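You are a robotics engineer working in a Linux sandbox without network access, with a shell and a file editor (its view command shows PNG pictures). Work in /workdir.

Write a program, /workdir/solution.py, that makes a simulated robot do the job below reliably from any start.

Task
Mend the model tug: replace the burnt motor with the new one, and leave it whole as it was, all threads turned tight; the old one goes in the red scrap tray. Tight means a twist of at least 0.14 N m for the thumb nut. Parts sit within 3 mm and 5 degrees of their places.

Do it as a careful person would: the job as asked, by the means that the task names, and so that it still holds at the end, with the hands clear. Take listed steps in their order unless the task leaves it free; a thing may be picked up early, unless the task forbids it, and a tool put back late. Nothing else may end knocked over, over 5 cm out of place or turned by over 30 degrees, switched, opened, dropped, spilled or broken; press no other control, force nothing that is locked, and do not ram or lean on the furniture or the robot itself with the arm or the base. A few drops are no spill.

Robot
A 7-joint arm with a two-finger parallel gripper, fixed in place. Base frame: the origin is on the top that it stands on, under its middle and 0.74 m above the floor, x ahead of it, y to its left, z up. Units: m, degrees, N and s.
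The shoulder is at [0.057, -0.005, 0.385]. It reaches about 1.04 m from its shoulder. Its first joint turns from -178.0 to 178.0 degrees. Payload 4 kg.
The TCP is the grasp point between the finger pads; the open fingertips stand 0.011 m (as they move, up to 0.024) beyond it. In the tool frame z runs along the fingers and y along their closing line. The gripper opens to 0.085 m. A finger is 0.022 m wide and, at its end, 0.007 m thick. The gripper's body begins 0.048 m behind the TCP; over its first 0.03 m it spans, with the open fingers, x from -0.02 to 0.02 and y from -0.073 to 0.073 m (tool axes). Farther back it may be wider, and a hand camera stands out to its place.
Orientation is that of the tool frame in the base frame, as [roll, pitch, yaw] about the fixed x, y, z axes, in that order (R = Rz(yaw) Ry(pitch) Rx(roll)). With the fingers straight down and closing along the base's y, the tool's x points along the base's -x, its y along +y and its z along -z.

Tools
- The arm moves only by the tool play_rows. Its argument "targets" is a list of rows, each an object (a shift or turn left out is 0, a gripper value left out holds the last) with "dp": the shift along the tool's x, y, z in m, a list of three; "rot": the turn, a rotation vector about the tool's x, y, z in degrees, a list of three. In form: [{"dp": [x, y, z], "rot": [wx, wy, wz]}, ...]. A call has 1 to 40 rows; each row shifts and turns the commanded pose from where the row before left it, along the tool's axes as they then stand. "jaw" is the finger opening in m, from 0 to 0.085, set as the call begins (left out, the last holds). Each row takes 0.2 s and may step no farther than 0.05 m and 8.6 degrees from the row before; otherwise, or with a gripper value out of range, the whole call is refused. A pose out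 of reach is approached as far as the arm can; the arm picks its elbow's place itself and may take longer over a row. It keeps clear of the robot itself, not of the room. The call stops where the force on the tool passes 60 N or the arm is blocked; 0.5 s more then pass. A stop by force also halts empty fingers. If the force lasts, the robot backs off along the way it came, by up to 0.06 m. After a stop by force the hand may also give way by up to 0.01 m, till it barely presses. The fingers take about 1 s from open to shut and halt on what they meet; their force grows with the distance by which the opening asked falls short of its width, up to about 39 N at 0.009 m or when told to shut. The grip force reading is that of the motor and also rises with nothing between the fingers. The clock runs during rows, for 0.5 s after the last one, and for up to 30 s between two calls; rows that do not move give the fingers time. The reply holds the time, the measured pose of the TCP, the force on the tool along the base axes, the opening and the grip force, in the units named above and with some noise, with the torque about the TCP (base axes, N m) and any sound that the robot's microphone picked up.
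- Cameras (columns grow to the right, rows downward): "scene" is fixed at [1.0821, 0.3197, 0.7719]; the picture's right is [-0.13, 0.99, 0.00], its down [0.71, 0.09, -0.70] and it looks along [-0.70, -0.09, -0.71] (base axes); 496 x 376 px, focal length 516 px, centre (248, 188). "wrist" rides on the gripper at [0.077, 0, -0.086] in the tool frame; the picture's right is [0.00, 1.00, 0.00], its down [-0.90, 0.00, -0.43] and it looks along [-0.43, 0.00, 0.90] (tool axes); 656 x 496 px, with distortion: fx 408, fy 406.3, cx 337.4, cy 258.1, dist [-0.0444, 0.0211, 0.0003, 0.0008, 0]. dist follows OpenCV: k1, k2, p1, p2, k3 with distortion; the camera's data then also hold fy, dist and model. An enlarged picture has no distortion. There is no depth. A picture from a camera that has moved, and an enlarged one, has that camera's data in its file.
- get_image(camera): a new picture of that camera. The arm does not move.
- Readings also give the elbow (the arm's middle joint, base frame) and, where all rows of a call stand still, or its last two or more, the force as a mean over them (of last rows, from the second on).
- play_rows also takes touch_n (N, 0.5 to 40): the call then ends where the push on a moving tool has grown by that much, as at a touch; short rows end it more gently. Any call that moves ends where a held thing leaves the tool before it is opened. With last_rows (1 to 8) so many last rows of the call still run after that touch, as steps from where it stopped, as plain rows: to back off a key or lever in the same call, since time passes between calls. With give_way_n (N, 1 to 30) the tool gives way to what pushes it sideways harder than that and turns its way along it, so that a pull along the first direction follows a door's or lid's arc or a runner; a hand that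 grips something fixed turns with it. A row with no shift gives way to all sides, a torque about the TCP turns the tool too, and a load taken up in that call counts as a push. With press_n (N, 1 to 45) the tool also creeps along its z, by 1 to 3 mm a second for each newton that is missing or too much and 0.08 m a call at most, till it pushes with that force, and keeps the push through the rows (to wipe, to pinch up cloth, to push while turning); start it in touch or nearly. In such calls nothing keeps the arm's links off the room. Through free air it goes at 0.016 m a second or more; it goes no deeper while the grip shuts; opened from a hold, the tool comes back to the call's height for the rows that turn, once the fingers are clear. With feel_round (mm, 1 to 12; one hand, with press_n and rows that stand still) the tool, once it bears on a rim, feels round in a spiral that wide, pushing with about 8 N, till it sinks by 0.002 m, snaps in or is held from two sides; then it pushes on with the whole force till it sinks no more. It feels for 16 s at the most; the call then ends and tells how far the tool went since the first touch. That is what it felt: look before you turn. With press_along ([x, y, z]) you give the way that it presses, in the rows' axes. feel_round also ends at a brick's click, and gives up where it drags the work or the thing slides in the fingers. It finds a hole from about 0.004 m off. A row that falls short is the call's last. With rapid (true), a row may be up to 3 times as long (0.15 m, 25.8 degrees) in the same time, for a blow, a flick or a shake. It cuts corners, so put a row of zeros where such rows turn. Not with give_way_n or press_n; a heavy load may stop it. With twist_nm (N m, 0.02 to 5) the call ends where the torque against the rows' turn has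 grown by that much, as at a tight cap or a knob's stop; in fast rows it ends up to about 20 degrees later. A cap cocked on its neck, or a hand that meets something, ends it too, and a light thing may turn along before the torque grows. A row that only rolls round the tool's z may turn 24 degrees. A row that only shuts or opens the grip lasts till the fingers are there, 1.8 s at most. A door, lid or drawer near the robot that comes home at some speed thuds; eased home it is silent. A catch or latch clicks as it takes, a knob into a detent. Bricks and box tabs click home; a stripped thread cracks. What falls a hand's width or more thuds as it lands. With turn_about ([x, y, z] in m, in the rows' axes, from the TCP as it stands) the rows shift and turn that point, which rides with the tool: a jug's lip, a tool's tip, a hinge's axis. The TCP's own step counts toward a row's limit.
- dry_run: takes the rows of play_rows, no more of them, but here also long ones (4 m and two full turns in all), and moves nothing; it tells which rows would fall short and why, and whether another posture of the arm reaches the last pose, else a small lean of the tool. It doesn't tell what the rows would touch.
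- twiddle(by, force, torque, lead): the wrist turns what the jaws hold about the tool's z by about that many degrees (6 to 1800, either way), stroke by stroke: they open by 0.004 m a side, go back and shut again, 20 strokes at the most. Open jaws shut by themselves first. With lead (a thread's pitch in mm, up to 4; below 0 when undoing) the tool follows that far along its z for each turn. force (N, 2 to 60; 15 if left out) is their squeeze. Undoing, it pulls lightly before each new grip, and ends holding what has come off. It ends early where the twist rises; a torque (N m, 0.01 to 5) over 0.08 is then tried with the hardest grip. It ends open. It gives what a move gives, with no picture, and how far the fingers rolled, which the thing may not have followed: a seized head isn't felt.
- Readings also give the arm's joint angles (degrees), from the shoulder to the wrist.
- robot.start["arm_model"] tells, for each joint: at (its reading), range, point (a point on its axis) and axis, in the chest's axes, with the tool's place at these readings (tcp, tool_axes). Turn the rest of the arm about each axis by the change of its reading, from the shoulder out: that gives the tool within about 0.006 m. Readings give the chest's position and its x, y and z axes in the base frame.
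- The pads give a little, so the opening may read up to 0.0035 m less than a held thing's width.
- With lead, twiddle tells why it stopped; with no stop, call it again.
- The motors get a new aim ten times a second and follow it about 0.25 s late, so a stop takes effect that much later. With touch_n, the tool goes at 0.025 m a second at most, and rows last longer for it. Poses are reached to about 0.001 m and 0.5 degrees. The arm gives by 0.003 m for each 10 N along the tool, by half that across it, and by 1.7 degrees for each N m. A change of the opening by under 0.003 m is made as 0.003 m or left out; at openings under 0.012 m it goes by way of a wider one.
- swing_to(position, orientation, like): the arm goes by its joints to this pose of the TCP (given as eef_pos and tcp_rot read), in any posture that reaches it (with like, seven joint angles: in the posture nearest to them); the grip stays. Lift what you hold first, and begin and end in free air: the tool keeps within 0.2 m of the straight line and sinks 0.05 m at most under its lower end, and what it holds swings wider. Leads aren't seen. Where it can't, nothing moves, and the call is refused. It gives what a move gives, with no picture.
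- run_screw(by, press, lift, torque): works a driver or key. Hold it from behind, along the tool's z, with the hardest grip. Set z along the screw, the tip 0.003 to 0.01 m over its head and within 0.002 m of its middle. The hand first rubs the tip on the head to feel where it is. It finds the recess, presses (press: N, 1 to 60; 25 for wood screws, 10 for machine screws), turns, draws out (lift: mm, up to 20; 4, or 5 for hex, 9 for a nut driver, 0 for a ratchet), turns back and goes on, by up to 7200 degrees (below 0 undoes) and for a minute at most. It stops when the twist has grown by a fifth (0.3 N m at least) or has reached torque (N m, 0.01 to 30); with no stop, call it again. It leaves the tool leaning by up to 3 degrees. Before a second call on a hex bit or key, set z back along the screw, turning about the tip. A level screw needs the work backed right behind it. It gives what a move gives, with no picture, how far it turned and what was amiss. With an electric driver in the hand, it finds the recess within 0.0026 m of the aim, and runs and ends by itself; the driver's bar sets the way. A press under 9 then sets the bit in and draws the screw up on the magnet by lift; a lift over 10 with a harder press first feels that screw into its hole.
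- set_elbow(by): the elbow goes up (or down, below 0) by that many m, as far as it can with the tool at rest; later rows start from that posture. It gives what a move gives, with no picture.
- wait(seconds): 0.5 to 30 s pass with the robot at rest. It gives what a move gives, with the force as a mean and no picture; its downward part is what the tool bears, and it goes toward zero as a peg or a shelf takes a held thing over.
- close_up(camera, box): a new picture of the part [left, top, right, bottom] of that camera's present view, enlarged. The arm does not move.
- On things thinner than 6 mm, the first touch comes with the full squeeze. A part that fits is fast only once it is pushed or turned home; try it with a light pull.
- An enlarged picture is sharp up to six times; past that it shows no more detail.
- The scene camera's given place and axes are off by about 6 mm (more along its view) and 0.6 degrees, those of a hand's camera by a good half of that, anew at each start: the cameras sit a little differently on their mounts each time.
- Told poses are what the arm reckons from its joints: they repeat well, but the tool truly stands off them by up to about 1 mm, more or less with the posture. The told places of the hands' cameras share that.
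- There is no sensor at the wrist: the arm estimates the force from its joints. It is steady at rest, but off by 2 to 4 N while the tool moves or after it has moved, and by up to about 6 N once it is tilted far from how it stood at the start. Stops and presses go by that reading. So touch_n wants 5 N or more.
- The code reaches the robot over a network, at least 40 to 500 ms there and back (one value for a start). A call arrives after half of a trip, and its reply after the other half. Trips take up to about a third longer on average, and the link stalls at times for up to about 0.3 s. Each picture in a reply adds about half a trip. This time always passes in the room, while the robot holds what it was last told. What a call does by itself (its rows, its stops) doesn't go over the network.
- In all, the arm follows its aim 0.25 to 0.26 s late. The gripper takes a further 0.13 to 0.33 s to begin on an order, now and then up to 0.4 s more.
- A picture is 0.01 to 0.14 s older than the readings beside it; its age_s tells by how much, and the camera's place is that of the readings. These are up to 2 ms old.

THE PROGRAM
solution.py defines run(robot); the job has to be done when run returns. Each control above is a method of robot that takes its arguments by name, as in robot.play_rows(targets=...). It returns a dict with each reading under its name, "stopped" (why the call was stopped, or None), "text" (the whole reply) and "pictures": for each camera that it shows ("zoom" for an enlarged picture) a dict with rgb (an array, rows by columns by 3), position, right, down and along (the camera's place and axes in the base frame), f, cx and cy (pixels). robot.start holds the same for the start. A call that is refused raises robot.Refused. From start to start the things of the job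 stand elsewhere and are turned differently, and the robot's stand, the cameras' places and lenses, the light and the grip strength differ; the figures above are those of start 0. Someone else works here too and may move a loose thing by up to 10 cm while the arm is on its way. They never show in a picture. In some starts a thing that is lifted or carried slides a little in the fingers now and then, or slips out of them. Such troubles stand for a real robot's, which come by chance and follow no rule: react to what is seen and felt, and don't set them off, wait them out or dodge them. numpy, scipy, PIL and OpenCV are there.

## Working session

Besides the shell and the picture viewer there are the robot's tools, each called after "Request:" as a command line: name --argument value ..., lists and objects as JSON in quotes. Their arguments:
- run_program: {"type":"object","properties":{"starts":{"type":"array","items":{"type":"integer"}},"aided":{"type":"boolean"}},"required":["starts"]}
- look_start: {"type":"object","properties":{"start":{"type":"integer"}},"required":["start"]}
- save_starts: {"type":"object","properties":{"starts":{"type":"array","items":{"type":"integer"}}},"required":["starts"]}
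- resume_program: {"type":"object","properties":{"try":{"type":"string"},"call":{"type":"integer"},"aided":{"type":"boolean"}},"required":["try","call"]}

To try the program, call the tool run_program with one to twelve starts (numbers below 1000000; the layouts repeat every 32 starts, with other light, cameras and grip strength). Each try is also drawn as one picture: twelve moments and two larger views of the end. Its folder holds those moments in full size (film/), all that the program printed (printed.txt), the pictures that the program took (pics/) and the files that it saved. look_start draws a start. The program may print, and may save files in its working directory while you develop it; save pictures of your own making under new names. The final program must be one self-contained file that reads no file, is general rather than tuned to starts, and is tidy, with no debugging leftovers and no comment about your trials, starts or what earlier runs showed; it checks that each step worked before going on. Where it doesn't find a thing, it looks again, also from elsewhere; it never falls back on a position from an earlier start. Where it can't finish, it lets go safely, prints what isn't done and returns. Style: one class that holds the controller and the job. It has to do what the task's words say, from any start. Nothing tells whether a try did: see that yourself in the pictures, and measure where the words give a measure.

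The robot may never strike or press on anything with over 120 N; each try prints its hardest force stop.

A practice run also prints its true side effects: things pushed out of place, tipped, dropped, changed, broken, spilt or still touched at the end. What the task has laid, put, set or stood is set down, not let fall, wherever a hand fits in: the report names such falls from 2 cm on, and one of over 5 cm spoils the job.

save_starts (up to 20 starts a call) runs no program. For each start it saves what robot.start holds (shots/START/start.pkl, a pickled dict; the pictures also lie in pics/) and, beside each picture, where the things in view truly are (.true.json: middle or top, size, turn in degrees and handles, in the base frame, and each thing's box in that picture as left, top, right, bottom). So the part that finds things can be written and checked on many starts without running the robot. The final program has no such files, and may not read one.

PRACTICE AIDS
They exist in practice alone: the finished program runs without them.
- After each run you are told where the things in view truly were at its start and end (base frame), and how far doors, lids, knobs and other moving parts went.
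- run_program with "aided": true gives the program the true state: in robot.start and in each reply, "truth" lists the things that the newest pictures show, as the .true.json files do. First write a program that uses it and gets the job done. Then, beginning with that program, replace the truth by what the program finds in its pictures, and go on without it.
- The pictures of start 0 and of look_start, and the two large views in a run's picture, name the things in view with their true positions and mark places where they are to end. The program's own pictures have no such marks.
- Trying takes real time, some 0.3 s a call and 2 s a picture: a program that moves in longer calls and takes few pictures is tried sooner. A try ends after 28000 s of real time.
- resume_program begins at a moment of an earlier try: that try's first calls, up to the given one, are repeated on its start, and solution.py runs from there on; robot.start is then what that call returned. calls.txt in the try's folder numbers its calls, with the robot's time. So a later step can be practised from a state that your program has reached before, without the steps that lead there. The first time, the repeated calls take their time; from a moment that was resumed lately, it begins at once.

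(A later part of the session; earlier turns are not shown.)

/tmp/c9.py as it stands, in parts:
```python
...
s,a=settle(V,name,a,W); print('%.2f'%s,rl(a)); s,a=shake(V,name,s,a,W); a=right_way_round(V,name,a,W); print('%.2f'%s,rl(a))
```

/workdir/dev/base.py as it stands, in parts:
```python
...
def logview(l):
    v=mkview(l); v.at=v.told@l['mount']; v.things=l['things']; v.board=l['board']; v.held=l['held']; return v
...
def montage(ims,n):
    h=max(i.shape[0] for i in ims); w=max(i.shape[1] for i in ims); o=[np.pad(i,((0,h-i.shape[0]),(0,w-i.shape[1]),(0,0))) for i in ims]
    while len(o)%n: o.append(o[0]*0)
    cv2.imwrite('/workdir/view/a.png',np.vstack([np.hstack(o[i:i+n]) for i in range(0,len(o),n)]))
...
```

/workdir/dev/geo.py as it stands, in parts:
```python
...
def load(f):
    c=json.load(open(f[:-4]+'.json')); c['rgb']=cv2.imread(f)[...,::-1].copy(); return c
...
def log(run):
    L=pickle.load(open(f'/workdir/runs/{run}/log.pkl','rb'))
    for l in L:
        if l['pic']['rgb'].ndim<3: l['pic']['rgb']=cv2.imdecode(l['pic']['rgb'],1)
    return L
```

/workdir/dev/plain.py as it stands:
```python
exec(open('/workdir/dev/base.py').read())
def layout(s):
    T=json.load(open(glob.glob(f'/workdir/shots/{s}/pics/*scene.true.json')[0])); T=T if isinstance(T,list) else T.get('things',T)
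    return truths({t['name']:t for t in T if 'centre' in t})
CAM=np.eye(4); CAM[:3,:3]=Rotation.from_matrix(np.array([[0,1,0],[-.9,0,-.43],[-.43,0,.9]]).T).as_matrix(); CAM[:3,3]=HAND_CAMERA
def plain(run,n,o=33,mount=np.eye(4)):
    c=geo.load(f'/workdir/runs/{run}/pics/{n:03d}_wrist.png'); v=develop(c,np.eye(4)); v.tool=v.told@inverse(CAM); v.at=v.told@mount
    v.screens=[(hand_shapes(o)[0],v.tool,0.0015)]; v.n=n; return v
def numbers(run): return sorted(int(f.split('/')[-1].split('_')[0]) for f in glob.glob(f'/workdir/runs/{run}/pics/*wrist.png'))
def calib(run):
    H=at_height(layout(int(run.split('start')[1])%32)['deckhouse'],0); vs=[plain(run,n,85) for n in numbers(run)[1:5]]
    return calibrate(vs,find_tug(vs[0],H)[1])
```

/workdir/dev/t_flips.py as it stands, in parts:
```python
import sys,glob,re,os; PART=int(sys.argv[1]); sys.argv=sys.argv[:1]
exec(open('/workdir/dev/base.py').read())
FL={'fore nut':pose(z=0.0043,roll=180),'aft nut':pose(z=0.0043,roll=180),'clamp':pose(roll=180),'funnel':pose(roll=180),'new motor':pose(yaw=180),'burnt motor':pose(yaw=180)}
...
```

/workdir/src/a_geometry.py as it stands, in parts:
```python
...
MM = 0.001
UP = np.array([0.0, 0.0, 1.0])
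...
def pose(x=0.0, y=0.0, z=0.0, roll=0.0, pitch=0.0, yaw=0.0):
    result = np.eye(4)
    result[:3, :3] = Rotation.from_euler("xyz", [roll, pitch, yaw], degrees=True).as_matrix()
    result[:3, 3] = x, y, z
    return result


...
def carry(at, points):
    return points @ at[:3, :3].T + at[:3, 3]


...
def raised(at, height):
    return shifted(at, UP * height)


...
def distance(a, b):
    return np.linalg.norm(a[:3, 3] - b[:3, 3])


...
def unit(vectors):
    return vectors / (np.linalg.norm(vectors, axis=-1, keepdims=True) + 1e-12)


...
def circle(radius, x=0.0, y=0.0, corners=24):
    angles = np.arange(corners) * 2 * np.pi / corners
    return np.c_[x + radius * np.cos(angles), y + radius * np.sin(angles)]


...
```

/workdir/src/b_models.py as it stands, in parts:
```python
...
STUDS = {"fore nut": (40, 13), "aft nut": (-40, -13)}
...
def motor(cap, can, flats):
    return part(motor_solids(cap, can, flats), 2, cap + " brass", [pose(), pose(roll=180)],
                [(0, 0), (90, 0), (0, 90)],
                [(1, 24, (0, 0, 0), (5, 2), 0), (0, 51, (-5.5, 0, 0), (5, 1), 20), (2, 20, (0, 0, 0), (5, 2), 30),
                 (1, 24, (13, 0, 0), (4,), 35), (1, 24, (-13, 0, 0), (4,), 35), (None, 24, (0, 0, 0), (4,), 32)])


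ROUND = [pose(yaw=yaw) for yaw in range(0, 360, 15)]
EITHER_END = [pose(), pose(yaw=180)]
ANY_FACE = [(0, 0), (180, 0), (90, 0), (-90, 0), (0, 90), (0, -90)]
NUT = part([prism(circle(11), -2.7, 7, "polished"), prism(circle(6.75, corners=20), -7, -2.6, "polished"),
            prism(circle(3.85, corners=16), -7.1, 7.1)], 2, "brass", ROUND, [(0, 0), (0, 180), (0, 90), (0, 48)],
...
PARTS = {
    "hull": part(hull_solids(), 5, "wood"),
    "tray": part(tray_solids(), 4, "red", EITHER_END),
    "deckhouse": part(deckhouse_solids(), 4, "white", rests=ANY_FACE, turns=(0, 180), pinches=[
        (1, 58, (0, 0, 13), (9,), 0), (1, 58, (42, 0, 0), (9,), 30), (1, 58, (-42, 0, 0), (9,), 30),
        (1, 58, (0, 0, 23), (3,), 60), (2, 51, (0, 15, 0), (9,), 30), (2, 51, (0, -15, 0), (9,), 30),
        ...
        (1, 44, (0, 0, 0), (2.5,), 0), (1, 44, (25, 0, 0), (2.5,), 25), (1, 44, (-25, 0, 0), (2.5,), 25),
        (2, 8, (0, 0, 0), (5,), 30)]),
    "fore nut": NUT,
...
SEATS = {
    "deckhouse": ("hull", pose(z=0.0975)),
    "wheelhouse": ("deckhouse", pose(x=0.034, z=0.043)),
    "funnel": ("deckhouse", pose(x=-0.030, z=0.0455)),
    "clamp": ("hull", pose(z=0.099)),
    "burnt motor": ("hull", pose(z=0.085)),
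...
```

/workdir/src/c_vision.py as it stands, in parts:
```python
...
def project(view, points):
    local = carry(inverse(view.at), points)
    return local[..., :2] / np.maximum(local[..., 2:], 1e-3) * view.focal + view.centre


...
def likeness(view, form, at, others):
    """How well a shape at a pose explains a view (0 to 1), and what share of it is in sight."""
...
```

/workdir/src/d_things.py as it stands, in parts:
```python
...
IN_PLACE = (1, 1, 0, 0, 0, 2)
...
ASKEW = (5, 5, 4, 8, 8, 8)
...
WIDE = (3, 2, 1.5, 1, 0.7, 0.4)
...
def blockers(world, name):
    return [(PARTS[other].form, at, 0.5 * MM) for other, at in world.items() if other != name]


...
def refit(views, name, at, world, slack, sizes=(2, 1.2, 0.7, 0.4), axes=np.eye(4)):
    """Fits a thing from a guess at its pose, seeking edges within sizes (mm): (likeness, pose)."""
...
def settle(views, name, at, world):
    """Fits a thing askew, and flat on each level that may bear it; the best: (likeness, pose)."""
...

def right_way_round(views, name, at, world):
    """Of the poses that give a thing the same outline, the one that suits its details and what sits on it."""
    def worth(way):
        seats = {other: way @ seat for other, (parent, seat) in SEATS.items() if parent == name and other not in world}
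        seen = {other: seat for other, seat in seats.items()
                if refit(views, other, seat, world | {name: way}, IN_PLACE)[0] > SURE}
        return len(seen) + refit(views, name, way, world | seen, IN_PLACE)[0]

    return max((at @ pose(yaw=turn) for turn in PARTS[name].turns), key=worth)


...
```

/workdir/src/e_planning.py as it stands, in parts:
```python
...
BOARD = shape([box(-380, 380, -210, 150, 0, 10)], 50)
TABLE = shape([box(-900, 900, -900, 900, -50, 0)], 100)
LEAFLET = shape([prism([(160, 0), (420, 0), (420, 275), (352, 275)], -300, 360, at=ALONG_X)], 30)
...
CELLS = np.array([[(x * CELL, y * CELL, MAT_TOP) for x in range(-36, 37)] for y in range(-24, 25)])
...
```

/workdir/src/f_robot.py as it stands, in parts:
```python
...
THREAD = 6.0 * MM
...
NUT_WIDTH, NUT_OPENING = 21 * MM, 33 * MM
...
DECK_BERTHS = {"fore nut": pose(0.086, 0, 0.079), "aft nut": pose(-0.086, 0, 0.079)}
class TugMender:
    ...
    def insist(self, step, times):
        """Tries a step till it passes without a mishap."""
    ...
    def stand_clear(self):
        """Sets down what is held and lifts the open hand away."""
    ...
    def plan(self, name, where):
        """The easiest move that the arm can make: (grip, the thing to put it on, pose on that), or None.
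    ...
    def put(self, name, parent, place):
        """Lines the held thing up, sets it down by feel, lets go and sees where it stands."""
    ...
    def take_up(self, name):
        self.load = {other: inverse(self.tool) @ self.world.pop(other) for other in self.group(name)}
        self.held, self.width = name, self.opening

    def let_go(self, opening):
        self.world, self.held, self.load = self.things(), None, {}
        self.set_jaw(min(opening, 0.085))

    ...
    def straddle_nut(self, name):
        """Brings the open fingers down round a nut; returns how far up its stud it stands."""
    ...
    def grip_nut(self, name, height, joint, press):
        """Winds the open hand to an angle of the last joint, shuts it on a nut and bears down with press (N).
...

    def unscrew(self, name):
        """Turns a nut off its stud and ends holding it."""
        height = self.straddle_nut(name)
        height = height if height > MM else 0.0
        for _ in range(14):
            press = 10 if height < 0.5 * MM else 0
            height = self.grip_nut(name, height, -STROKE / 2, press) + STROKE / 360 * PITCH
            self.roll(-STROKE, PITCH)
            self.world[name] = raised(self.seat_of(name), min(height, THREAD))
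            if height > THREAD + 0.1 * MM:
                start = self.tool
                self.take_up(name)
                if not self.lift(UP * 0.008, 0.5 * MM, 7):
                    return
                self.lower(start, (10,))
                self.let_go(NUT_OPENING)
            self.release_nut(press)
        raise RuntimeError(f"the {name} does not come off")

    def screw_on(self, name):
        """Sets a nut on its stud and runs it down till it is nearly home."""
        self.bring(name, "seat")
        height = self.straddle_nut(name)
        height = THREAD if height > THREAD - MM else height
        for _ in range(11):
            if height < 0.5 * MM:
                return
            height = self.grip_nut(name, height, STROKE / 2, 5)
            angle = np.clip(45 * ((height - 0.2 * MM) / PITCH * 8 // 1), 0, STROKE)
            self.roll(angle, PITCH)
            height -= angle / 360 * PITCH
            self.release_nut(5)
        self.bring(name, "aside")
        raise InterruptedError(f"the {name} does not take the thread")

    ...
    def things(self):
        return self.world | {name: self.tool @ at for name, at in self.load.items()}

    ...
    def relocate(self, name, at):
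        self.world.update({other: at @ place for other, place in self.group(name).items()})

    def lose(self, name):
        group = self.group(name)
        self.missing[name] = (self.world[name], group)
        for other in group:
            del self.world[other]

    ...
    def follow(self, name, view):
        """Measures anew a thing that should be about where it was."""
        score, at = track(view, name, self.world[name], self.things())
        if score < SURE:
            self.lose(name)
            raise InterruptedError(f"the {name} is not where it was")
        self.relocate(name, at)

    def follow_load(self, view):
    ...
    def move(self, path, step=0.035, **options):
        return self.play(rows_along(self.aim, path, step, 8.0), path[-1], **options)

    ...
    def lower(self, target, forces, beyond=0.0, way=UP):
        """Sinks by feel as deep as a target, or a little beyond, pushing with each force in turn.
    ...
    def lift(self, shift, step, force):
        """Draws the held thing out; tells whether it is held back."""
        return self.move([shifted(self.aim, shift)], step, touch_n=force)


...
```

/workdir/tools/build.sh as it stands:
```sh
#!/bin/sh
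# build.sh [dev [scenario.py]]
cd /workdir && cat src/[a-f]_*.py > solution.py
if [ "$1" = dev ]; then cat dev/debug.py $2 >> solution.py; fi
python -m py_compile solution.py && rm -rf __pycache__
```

```bash
cd /workdir && cat > dev/t_flipshow.py <<'EOF'
exec(open('/workdir/dev/base.py').read())
o=sum((pickle.load(open(f'/workdir/dev/flips{k}.pkl','rb')) for k in (0,1)),[]); o=[x for x in o if 'nut' in x[2]]
G={'up':[x for x in o if x[6]<25],'down':[x for x in o if x[6]>155],'side':[x for x in o if 25<=x[6]<=155]}
tiles=[]; C={}
for k,g in G.items():
    g.sort(key=lambda x:x[4]-x[5]); print(k,len(g),np.round([x[4]-x[5] for x in g],2))
    for x in g[:{'up':16,'down':8,'side':24}[k]]:
        if x[0] not in C: C[x[0]]=geo.log(x[0])
        v=logview(C[x[0]][x[1]]); a=x[7]; u=project(v,a[:3,3]); h=int(0.02*408/distance(v.at,a))
        t=cv2.resize(cv2.getRectSubPix(v.rgb[...,::-1].astype(np.uint8),(2*h,2*h),tuple(map(float,u))),(230,230),interpolation=cv2.INTER_CUBIC)
        b=(project(v,carry(a,np.array([0,0,-.007])))-u)*115/h+115; cv2.circle(t,tuple(b.astype(int)),3,(255,0,255),-1)
        cv2.putText(t,'%s #%d'%(x[0].replace('start',''),x[1]),(3,14),0,0.5,(255,0,255),1); cv2.putText(t,'%s %.2f %.2f'%(k,x[4],x[5]),(3,222),0,0.5,(255,255,255),1); tiles.append(t)
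montage(tiles,8)
EOF
python dev/t_flipshow.py
```

```text
up 168 [0.03 0.04 0.14 0.15 0.16 0.16 0.17 0.17 0.18 0.18 0.18 0.19 0.2  0.2  0.21 0.22 0.22 0.22 0.22 0.22 0.22 0.22 0.22 0.23 0.23 0.23 0.23 0.23 0.23 0.23 0.23 0.23 0.23
 0.23 0.23 0.23 0.23 0.23 0.23 0.23 0.23 0.23 0.23 0.23 0.23 0.23 0.23 0.23 0.23 0.24 0.24 0.24 0.24 0.24 0.24 0.24 0.24 0.24 0.24 0.24 0.24 0.24 0.24 0.24 0.24 0.24
 0.24 0.24 0.24 0.24 0.24 0.24 0.24 0.24 0.24 0.24 0.24 0.24 0.24 0.24 0.24 0.24 0.24 0.24 0.24 0.24 0.24 0.24 0.24 0.24 0.24 0.24 0.25 0.25 0.25 0.25 0.25 0.25 0.25
 0.25 0.25 0.25 0.25 0.25 0.25 0.25 0.25 0.25 0.25 0.25 0.25 0.25 0.25 0.25 0.25 0.25 0.25 0.25 0.25 0.25 0.25 0.25 0.25 0.26 0.26 0.26 0.26 0.26 0.26 0.26 0.26 0.26
 0.26 0.26 0.27 0.27 0.27 0.27 0.28 0.28 0.28 0.28 0.29 0.29 0.29 0.29 0.3  0.3  0.3  0.3  0.3  0.3  0.3  0.31 0.31 0.31 0.31 0.31 0.31 0.32 0.32 0.32 0.32 0.32 0.32
 0.33 0.33 0.34]
down 82 [-0.    0.01  0.02  0.02  0.02  0.03  0.03  0.03  0.03  0.03  0.03  0.03  0.03  0.03  0.04  0.04  0.04  0.04  0.04  0.04  0.04  0.04  0.04  0.04  0.04  0.04  0.04  0.04
  0.04  0.05  0.05  0.05  0.05  0.05  0.05  0.05  0.05  0.05  0.05  0.05  0.05  0.05  0.05  0.06  0.06  0.06  0.06  0.06  0.06  0.06  0.06  0.06  0.06  0.06  0.06  0.06
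  0.06  0.06  0.06  0.06  0.06  0.06  0.06  0.06  0.07  0.07  0.07  0.07  0.07  0.07  0.07  0.07  0.07  0.07  0.07  0.08  0.08  0.1   0.11  0.12  0.17  0.18]
side 39 [-0.05 -0.    0.02  0.02  0.04  0.04  0.04  0.05  0.05  0.05  0.05  0.05  0.06  0.06  0.06  0.07  0.07  0.07  0.08  0.08  0.1   0.13  0.16  0.16  0.17  0.17  0.17  0.18
  0.19  0.19  0.2   0.2   0.21  0.21  0.22  0.23  0.27  0.27  0.33]
```

View /workdir/view/a.png

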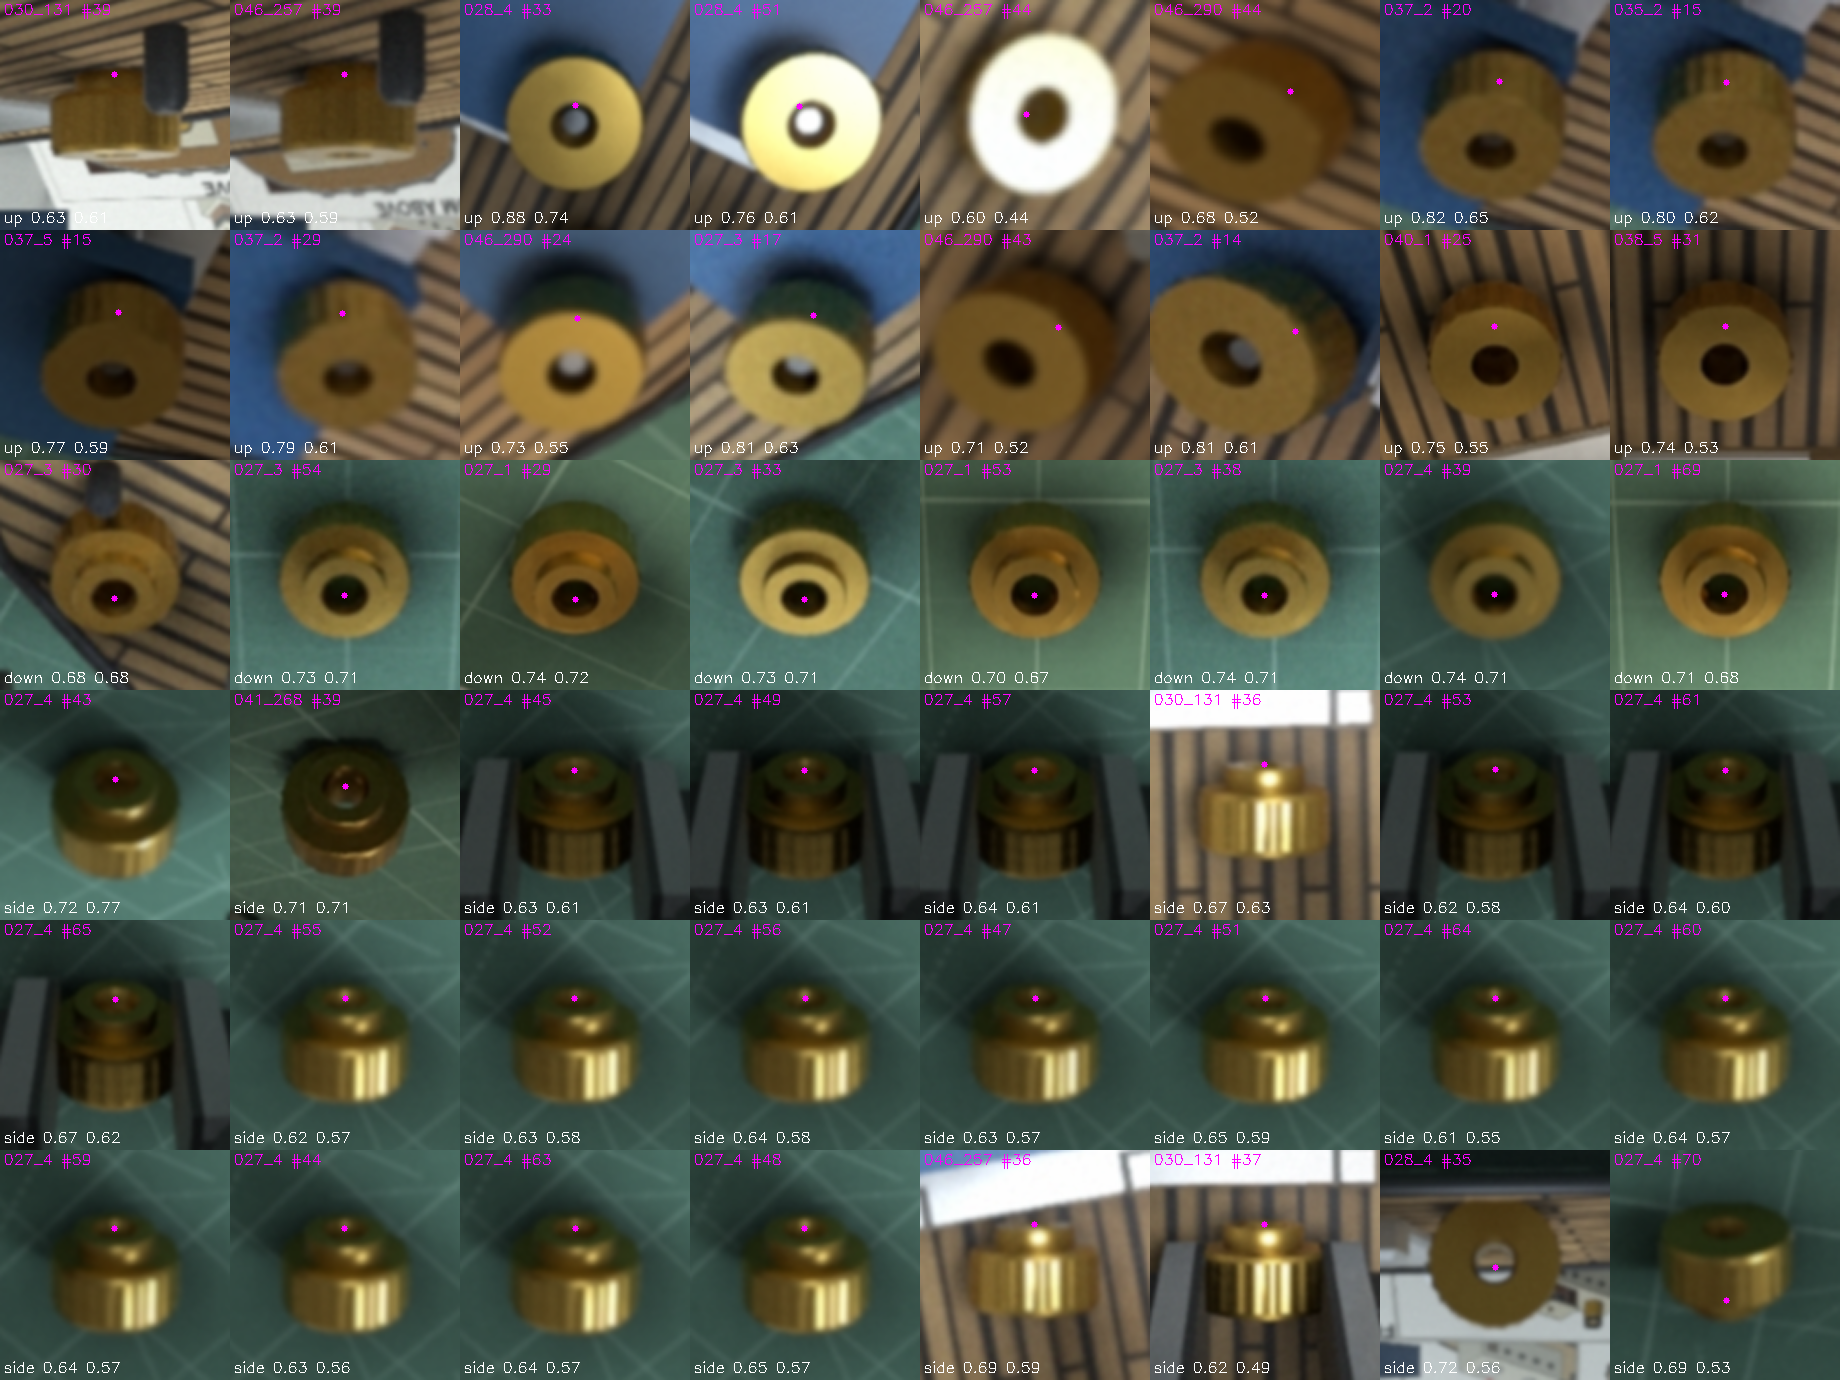

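```bash
cd /workdir && cat > dev/t_flip2.py <<'EOF'
exec(open('/workdir/dev/base.py').read())
o=sum((pickle.load(open(f'/workdir/dev/flips{k}.pkl','rb')) for k in (0,1)),[]); o.sort(key=lambda x:x[0]); C={}; N=[]; K=[]
for x in o:
    if x[2] not in ('clamp','fore nut','aft nut'): continue
    if x[0] not in C: C={x[0]:geo.log(x[0])}
    v=logview(C[x[0]][x[1]]); a=x[7]; f=unit(v.at[:3,3]-a[:3,3])@a[:3,2]
    if x[2]=='clamp':
        s=[likeness(v,PARTS['clamp'].form,w,blockers(v.things,'clamp'))[0] for w in (a,a@pose(roll=180))]
        r=[refit([v],'clamp',w,v.things,IN_PLACE)[0] for w in (a,a@pose(roll=180))]
        K.append((s[0]-s[1],r[0]-r[1],f,x[6],x[0],x[1]))
    else: N.append((x[4]-x[5],f,x[6],x[0],x[1]))
for k in (0.04,0.045,0.05): print(k,np.round(sorted(d-2*k*f for d,f,*_ in N)[:14],3))
for n in sorted(N,key=lambda n:n[0]-.09*n[1])[:8]: print(np.round(n[:3],2),n[3:])
print('clamp plain',np.round(sorted(k[0] for k in K)[:30],3)); print('clamp refit',np.round(sorted(k[1] for k in K)[:30],3))
for k in sorted(K,key=lambda k:k[1])[:8]: print(np.round(k[:4],3),k[4:])
print('clamp leans',sorted({round(k[3]) for k in K}))
EOF
python dev/t_flip2.py; grep -n "turns" src/*.py
```

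```text
0.04 [0.01 0.02 0.02 0.05 0.06 0.07 0.07 0.07 0.07 0.08 0.08 0.08 0.08 0.09]
0.045 [0.01 0.02 0.02 0.06 0.06 0.07 0.07 0.07 0.07 0.07 0.07 0.08 0.09 0.09]
0.05 [0.01 0.02 0.03 0.04 0.06 0.06 0.06 0.07 0.08 0.08 0.08 0.08 0.09 0.09]
[0.03 0.13 0.  ] ('030_start131', 39)
[0.04 0.16 0.  ] ('046_start257', 39)
[-0.05 -0.79 90.  ] ('027_start4', 43)
[0.14 0.97 0.  ] ('028_start4', 33)
[ 0.04 -0.14 90.  ] ('030_start131', 36)
[0.15 0.97 0.  ] ('028_start4', 51)
[0.16 0.98 0.  ] ('046_start257', 44)
[ 0.02 -0.56 90.  ] ('027_start4', 45)
clamp plain [0.01 0.01 0.01 0.02 0.03 0.03 0.03 0.04 0.04 0.04 0.04 0.04 0.04 0.04 0.04 0.04 0.04 0.04 0.04 0.04 0.04 0.05 0.05 0.05 0.05 0.05 0.05 0.05 0.05 0.05]
clamp refit [0.01 0.01 0.01 0.02 0.03 0.03 0.03 0.04 0.04 0.04 0.04 0.04 0.04 0.04 0.04 0.04 0.04 0.04 0.04 0.04 0.04 0.04 0.05 0.05 0.05 0.05 0.05 0.05 0.05 0.05]
[0.01 0.01 0.67 0.  ] ('027_start3', 29)
[0.01 0.01 0.79 0.  ] ('027_start5', 35)
[0.01 0.01 0.8  0.  ] ('028_start4', 52)
[0.02 0.02 0.65 0.  ] ('037_start2', 15)
[0.03 0.03 0.81 0.  ] ('023_start99', 44)
[0.03 0.03 0.84 0.  ] ('027_start3', 17)
[0.03 0.03 0.88 0.  ] ('046_start257', 40)
[0.04 0.04 0.88 0.  ] ('046_start257', 41)
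clamp leans [0, 7]
src/b_models.py:91:def part(solids, spacing, cues, twins=(np.eye(4),), rests=((0, 0),), pinches=(), turns=(0,)):
src/b_models.py:92:    """A thing with the tints to seek it by, the turns that leave it alike and the ways it can lie.
src/b_models.py:96:    turns are the angles about its z axis at which only its details tell it apart.
src/b_models.py:99:                           rests=[pose(0, 0, 0, *rest) for rest in rests], turns=turns)
src/b_models.py:118:    "deckhouse": part(deckhouse_solids(), 4, "white", rests=ANY_FACE, turns=(0, 180), pinches=[
src/b_models.py:122:    "wheelhouse": part(wheelhouse_solids(), 3, "brown", rests=ANY_FACE, turns=(0, 90, 180, 270), pinches=[
src/c_vision.py:117:    """How the misfits change with small shifts and turns along a frame's axes."""
src/c_vision.py:253:    Returns the camera's correction, the tug's pose and the misfit that is left (px).
src/d_things.py:145:    return max((at @ pose(yaw=turn) for turn in PARTS[name].turns), key=worth)
src/f_robot.py:473:        """Brings the open fingers down round a nut; returns how far up its stud it stands."""
src/f_robot.py:486:        Returns the nut's height, as reckoned from the turns so far unless the picture tells otherwise.
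src/f_robot.py:541:        """Tightens the nuts by turns till one is found tight already, since the clamp rocks on the motor."""
src/f_robot.py:548:        """Turns a nut in small steps till its corners prise the fingers apart; returns the angle.
src/f_robot.py:565:        raise RuntimeError(f"the {name} turns without getting tight")
src/f_robot.py:815:        It goes against the way out; returns how far is left.
```

```bash
cd /workdir && python - <<'EOF'
def sub(f,a,b):
    s=open(f).read(); assert s.count(a)==1,(f,a,s.count(a)); open(f,'w').write(s.replace(a,b))
B,D,F='src/b_models.py','src/d_things.py','src/f_robot.py'
sub(B,'pinches=(), turns=(0,)):','pinches=(), turns=(np.eye(4),)):')
sub(B,'turns are the angles about its z axis at which only its details tell it apart.','turns are those after which only its details tell it apart.')
sub(B,'rests=ANY_FACE, turns=(0, 180), pinches','rests=ANY_FACE, turns=EITHER_END, pinches')
sub(B,'rests=ANY_FACE, turns=(0, 90, 180, 270), pinches','rests=ANY_FACE, turns=ROUND[::6], pinches')
sub(B,'EITHER_END = [pose(), pose(yaw=180)]\n','EITHER_END = [pose(), pose(yaw=180)]\nEITHER_FACE = [pose(), pose(roll=180)]\n')
sub(B,'cap + " brass", [pose(), pose(roll=180)],\n                [(0, 0), (90, 0), (0, 90)],','cap + " brass", EITHER_FACE, [(0, 0), (90, 0), (0, 90)],')
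sub(B,'        (2, 8, (0, 0, 0), (5,), 30)]),','        (2, 8, (0, 0, 0), (5,), 30)], EITHER_FACE),')
sub(D,'''def right_way_round(views, name, at, world):
    """Of the poses that give a thing the same outline, the one that suits its details and what sits on it."""
    def worth(way):
''','''def boss_right(views, name, at, world):
    """A nut's pose, turned over if the views show its boss on the other side.

    Against the nut's face the boss shows only faintly, so a pose in which it points at the camera is favoured.
    """
    def worth(way):
        facing = np.mean([unit(way[:3, 3] - view.at[:3, 3]) @ way[:3, 2] for view in views])
        return refit(views, name, way, world, ASKEW, WIDE)[0] + 0.045 * facing

    over = at @ pose(z=4.3 * MM, roll=180)
    return settle(views, name, over, world)[1] if worth(over) > worth(at) + 0.01 else at


def right_way_round(views, name, at, world):
    """Of the poses that give a thing the same outline, the one that suits its details and what sits on it."""
    def worth(way):
''')
sub(D,'''        return len(seen) + refit(views, name, way, world | seen, IN_PLACE)[0]

    return max((at @ pose(yaw=turn) for turn in PARTS[name].turns), key=worth)
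''','''        return len(seen) + refit(views, name, way, world | seen, IN_PLACE)[0] + 0.005 * np.allclose(way, at)

    if name in STUDS:
        return boss_right(views, name, at, world)
    return max((at @ turn for turn in PARTS[name].turns), key=worth)
''')
sub(F,'''            raise InterruptedError(f"the {name} is not where it was")
        self.relocate(name, at)
''','''            raise InterruptedError(f"the {name} is not where it was")
        self.relocate(name, boss_right([view], name, at, self.things()) if name in STUDS else at)
''')
sub(F,'''    def unscrew(self, name):
''','''    def pull_nut(self, name):
        """Tries the gripped nut with a light pull: holds it if it comes off, else lets it go; tells which."""
        start = self.tool
        self.take_up(name)
        if self.lift(UP * 0.008, 0.5 * MM, 7):
            self.lower(start, (10,))
            self.let_go(NUT_OPENING)
        return bool(self.held)

    def unscrew(self, name):
''')
sub(F,'''            if height > THREAD + 0.1 * MM:
                start = self.tool
                self.take_up(name)
                if not self.lift(UP * 0.008, 0.5 * MM, 7):
                    return
                self.lower(start, (10,))
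                self.let_go(NUT_OPENING)
''','''            if height > THREAD + 0.1 * MM and self.pull_nut(name):
                return
''')
sub(F,'''        height = THREAD if height > THREAD - MM else height
        for _ in range(11):
''','''        height = THREAD if height > THREAD - MM else height
        if height < THREAD / 2:
            self.grip_nut(name, height, self.joint, 0)
            if self.pull_nut(name):
                self.put(name, *self.plan(name, None)[1:])
                self.lose(name)
                raise InterruptedError(f"the {name} slid down its stud without taking the thread")
        for _ in range(11):
''')
EOF
diff -r src_051 src; cat > dev/sc_pull.py <<'EOF'
def scenario(m):
    m.board = hull = pose(0.4622, 0.2602, 0, yaw=45)
    m.world = {'hull': hull}
    for name in ('clamp', 'new motor', 'fore nut', 'aft nut'):
        m.world[name] = hull @ SEATS[name][1]
    m.see_nut = lambda name: 0.0
    m.move([raised(m.aim, 0.05)])
    def truth(): return [(t['name'][:9], t['centre'], t['tilt']) for t in m.robot.get_image(camera='wrist').get('truth', []) if t['name'] in ('thumb nut', 'tug hull')]
    for name in ('fore nut', 'aft nut'):
        height = m.straddle_nut(name)
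        m.grip_nut(name, height, m.joint, 0)
        start = m.tool; m.take_up(name)
        back = m.lift(UP * 0.008, 0.5 * MM, 7)
        print(name, 'held back', back, 'rose %.1f' % ((m.tool - start)[2, 3] * 1000), m.reply['wrist_force'], truth())
        m.lower(start, (10,)); m.let_go(NUT_OPENING); print(truth())
    m.move([raised(m.aim, 0.08)])
EOF
tools/build.sh dev dev/sc_pull.py
```

```text
diff -r src_051/b_models.py src/b_models.py
91c91
< def part(solids, spacing, cues, twins=(np.eye(4),), rests=((0, 0),), pinches=(), turns=(0,)):
---
> def part(solids, spacing, cues, twins=(np.eye(4),), rests=((0, 0),), pinches=(), turns=(np.eye(4),)):
96c96
<     turns are the angles about its z axis at which only its details tell it apart.
---
>     turns are those after which only its details tell it apart.
103,104c103
<     return part(motor_solids(cap, can, flats), 2, cap + " brass", [pose(), pose(roll=180)],
<                 [(0, 0), (90, 0), (0, 90)],
---
>     return part(motor_solids(cap, can, flats), 2, cap + " brass", EITHER_FACE, [(0, 0), (90, 0), (0, 90)],
110a110
> EITHER_FACE = [pose(), pose(roll=180)]
118c118
<     "deckhouse": part(deckhouse_solids(), 4, "white", rests=ANY_FACE, turns=(0, 180), pinches=[
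---
>     "deckhouse": part(deckhouse_solids(), 4, "white", rests=ANY_FACE, turns=EITHER_END, pinches=[
122c122
<     "wheelhouse": part(wheelhouse_solids(), 3, "brown", rests=ANY_FACE, turns=(0, 90, 180, 270), pinches=[
---
>     "wheelhouse": part(wheelhouse_solids(), 3, "brown", rests=ANY_FACE, turns=ROUND[::6], pinches=[
130c130
<         (2, 8, (0, 0, 0), (5,), 30)]),
---
>         (2, 8, (0, 0, 0), (5,), 30)], EITHER_FACE),
diff -r src_051/d_things.py src/d_things.py
136a137,149
> def boss_right(views, name, at, world):
>     """A nut's pose, turned over if the views show its boss on the other side.
> 
>     Against the nut's face the boss shows only faintly, so a pose in which it points at the camera is favoured.
>     """
>     def worth(way):
>         facing = np.mean([unit(way[:3, 3] - view.at[:3, 3]) @ way[:3, 2] for view in views])
>         return refit(views, name, way, world, ASKEW, WIDE)[0] + 0.045 * facing
> 
>     over = at @ pose(z=4.3 * MM, roll=180)
>     return settle(views, name, over, world)[1] if worth(over) > worth(at) + 0.01 else at
> 
> 
143c156
<         return len(seen) + refit(views, name, way, world | seen, IN_PLACE)[0]
---
>         return len(seen) + refit(views, name, way, world | seen, IN_PLACE)[0] + 0.005 * np.allclose(way, at)
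145c158,160
<     return max((at @ pose(yaw=turn) for turn in PARTS[name].turns), key=worth)
---
>     if name in STUDS:
>         return boss_right(views, name, at, world)
>     return max((at @ turn for turn in PARTS[name].turns), key=worth)
diff -r src_051/f_robot.py src/f_robot.py
504a505,513
>     def pull_nut(self, name):
>         """Tries the gripped nut with a light pull: holds it if it comes off, else lets it go; tells which."""
>         start = self.tool
>         self.take_up(name)
>         if self.lift(UP * 0.008, 0.5 * MM, 7):
>             self.lower(start, (10,))
>             self.let_go(NUT_OPENING)
>         return bool(self.held)
> 
514,520c523,524
<             if height > THREAD + 0.1 * MM:
<                 start = self.tool
<                 self.take_up(name)
<                 if not self.lift(UP * 0.008, 0.5 * MM, 7):
<                     return
<                 self.lower(start, (10,))
<                 self.let_go(NUT_OPENING)
---
>             if height > THREAD + 0.1 * MM and self.pull_nut(name):
>                 return
528a533,538
>         if height < THREAD / 2:
>             self.grip_nut(name, height, self.joint, 0)
>             if self.pull_nut(name):
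>                 self.put(name, *self.plan(name, None)[1:])
>                 self.lose(name)
>                 raise InterruptedError(f"the {name} slid down its stud without taking the thread")
624c634
<         self.relocate(name, at)
---
>         self.relocate(name, boss_right([view], name, at, self.things()) if name in STUDS else at)
```

Request:
resume_program --try "runs/052_start1017" --call 681 --aided true

```text
start 1017: the program ran to its end; ended at 1278 s after 26 calls; force stops 0; side effects: none; picture: runs/057_start1017/film.png
truly, at the start (base frame, m): new motor middle [0.323, 0.263, 0.02], turned 148.0 degrees; tug deckhouse middle [0.462, 0.26, 0.102], turned 45.0 degrees; tug wheelhouse middle [0.486, 0.284, 0.143], turned 45.0 degrees; yellow funnel middle [0.44, 0.238, 0.143], turned 45.0 degrees; tug tray top [0.592, 0.461, 0.014], turned 45.0 degrees; tug hull middle [0.462, 0.26, 0.062], turned 45.0 degrees
truly, at the end (base frame, m): blue motor clamp middle [0.463, 0.259, 0.099], turned 45.0 degrees; tug deckhouse middle [0.561, 0.162, 0.04], turned 30.0 degrees; tug wheelhouse middle [0.591, 0.178, 0.081], turned 30.0 degrees; yellow funnel middle [0.535, 0.146, 0.081], turned 30.0 degrees; thumb nut middle [0.443, 0.223, 0.11], turned -126.0 degrees; thumb nut middle [0.481, 0.298, 0.11], turned -118.0 degrees; burnt motor middle [0.59, 0.458, 0.024], turned 45.0 degrees; tug tray top [0.593, 0.462, 0.014], turned 45.0 degrees; tug hull middle [0.462, 0.26, 0.062], turned 45.0 degrees; tug repair board middle [0.483, 0.239, 0.005], turned 45.0 degrees; leaflet middle [0.233, 0.425, 0.133], turned 51.0 degrees; red scrap tray middle [0.593, 0.462, 0.021], turned 45.0 degrees
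fore nut held back True rose 0.0 [-1.6, -1.1, -0.2] [('thumb nut', [0.443, 0.223, 0.11], 0), ('thumb nut', [0.481, 0.298, 0.11], 0), ('tug hull', [0.462, 0.26, 0.062], 0)]
[('thumb nut', [0.443, 0.223, 0.11], 0), ('thumb nut', [0.481, 0.298, 0.11], 0), ('tug hull', [0.462, 0.26, 0.062], 0)]
aft nut held back True rose 0.0 [0.3, -0.4, 0.8] [('thumb nut', [0.443, 0.223, 0.11], 0), ('thumb nut', [0.481, 0.298, 0.11], 0), ('tug hull', [0.462, 0.26, 0.062], 0)]
[('thumb nut', [0.443, 0.223, 0.11], 0), ('thumb nut', [0.481, 0.298, 0.11], 0), ('tug hull', [0.462, 0.26, 0.062], 0)]
t 1278.0 pics 0
```

```bash
cd /workdir && cat > dev/mk1025.py <<'EOF'
exec(open('/workdir/dev/plain.py').read())
mount,H,_=calib('056_start1025')
open('/workdir/dev/sc_1025.py','w').write(f'''
BLIND=False
def scenario(m):
    m.mount=np.array({mount.tolist()}); m.board=H=np.array({H.tolist()})
    m.fixtures+=[(BOARD,H),(TABLE,H)]; m.keep_out=[(LEAFLET,H)]
    m.bare=(abs(CELLS[...,0])<.37)&(CELLS[...,1]>-.205)&(CELLS[...,1]<.145)&~((abs(CELLS[...,0])<.13)&(abs(CELLS[...,1])<.06))
    w=m.world; w['hull']=H
    for n in ('new motor','clamp'): w[n]=H@SEATS[n][1]
    w['deckhouse']=pose(0.513,-0.285,0.0355,yaw=-16)
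    for n in ('wheelhouse','funnel'): w[n]=w['deckhouse']@SEATS[n][1]
    w['tray']=H@pose(.235,.05); w['burnt motor']=H@pose(.2375,.05,.024)
    w['fore nut']=H@pose(.0885,.002,.079); w['aft nut']=H@DECK_BERTHS['aft nut']
    if BLIND:
        g=globals(); real=g['boss_right']; g['boss_right']=lambda views,name,at,world:at
        pull=m.pull_nut
        def pull2(name):
            g['boss_right']=real; r=pull(name); print('pull',r); return r
        m.pull_nut=pull2
    for step in (lambda:m.screw_on('fore nut'),lambda:m.screw_on('aft nut'),m.tighten_nuts): m.insist(step,4)
    m.stand_clear()
''')
EOF
python dev/mk1025.py && tools/build.sh dev dev/sc_1025.py
```

```text
(no output)
```

Request:
resume_program --try "runs/056_start1025" --call 408

```text
start 1025: the program ran to its end; ended at 1340 s after 326 calls; force stops 0; side effects: none; picture: runs/058_start1025/film.png
truly, at the start (base frame, m): new motor middle [0.319, -0.109, 0.02], turned -37.0 degrees; tug deckhouse middle [0.51, -0.143, 0.102], turned 0.0 degrees; tug wheelhouse middle [0.544, -0.143, 0.143], turned 0.0 degrees; yellow funnel middle [0.48, -0.143, 0.143], turned 0.0 degrees; tug tray top [0.745, -0.093, 0.014], turned 0.0 degrees; leaflet middle [0.545, 0.121, 0.133], turned 0.0 degrees; tug hull middle [0.51, -0.143, 0.062], turned 0.0 degrees; tug repair board middle [0.51, -0.173, 0.005], turned 0.0 degrees; red scrap tray middle [0.745, -0.093, 0.021], turned 0.0 degrees
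truly, at the end (base frame, m): blue motor clamp middle [0.509, -0.144, 0.099], turned 0.0 degrees; tug deckhouse middle [0.512, -0.285, 0.04], turned -16.0 degrees; tug wheelhouse middle [0.545, -0.294, 0.081], turned -16.0 degrees; yellow funnel middle [0.483, -0.277, 0.081], turned -16.0 degrees; thumb nut middle [0.469, -0.157, 0.11], turned -94.0 degrees; thumb nut middle [0.549, -0.131, 0.11], turned -166.0 degrees; burnt motor middle [0.742, -0.093, 0.024], turned 0.0 degrees; tug tray top [0.745, -0.093, 0.014], turned 0.0 degrees; tug hull middle [0.509, -0.144, 0.062], turned 0.0 degrees; tug repair board middle [0.51, -0.173, 0.005], turned 0.0 degrees; leaflet middle [0.545, 0.123, 0.133], turned 0.0 degrees; red scrap tray middle [0.745, -0.093, 0.021], turned 0.0 degrees
Trying again: the fore nut has moved.
t 1339.7 pics 44
```

```bash
cd /workdir && sed -i 's/^BLIND=False/BLIND=True/' dev/sc_1025.py && tools/build.sh dev dev/sc_1025.py
```

```text
(no output)
```

Request:
resume_program --try "runs/056_start1025" --call 408

```text
start 1025: the program ran to its end; ended at 1458 s after 414 calls; force stops 0; side effects: pressed on leaflet shelf with the arm or base; picture: runs/059_start1025/film.png
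truly, at the start (base frame, m): new motor middle [0.319, -0.109, 0.02], turned -37.0 degrees; tug deckhouse middle [0.51, -0.143, 0.102], turned 0.0 degrees; tug wheelhouse middle [0.544, -0.143, 0.143], turned 0.0 degrees; yellow funnel middle [0.48, -0.143, 0.143], turned 0.0 degrees; tug tray top [0.745, -0.093, 0.014], turned 0.0 degrees; leaflet middle [0.545, 0.121, 0.133], turned 0.0 degrees; tug hull middle [0.51, -0.143, 0.062], turned 0.0 degrees; tug repair board middle [0.51, -0.173, 0.005], turned 0.0 degrees; red scrap tray middle [0.745, -0.093, 0.021], turned 0.0 degrees
truly, at the end (base frame, m): blue motor clamp middle [0.509, -0.144, 0.099], turned 0.0 degrees; tug deckhouse middle [0.513, -0.285, 0.04], turned -16.0 degrees; tug wheelhouse middle [0.545, -0.294, 0.081], turned -16.0 degrees; yellow funnel middle [0.483, -0.277, 0.081], turned -16.0 degrees; thumb nut middle [0.47, -0.157, 0.11], turned -98.0 degrees; thumb nut middle [0.549, -0.131, 0.11], turned -137.0 degrees; burnt motor middle [0.742, -0.093, 0.024], turned 0.0 degrees; tug tray top [0.745, -0.093, 0.014], turned 0.0 degrees; tug hull middle [0.51, -0.144, 0.062], turned 0.0 degrees; tug repair board middle [0.51, -0.173, 0.005], turned 0.0 degrees; leaflet middle [0.545, 0.121, 0.133], turned 0.0 degrees; red scrap tray middle [0.745, -0.093, 0.021], turned 0.0 degrees
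pull True
Trying again: the fore nut slid down its stud without taking the thread.
Trying again: the fore nut slipped out of the fingers.
Trying again: stopped in row 2: the arm was blocked (forearm on something outside); the commanded pose is now the measured one.
Trying again: stopped in row 2: the arm was blocked (forearm on something outside); the commanded pose is now the measured one.
Trying again: stopped in row 3: the arm was blocked (forearm on something outside); the commanded pose is now the measured one.
Trying again: stopped in row 2: the arm was blocked (forearm on something outside); the commanded pose is now the measured one.
Trying again: stopped in row 4: the arm was blocked (upper arm on something outside); the commanded pose is now the measured one.
Trying again: stopped in row 2: the arm was blocked; the commanded pose is now the measured one.
Trying again: the fore nut has moved.
Trying again: the fore nut slipped out of the fingers.
t 1457.6 pics 59
```

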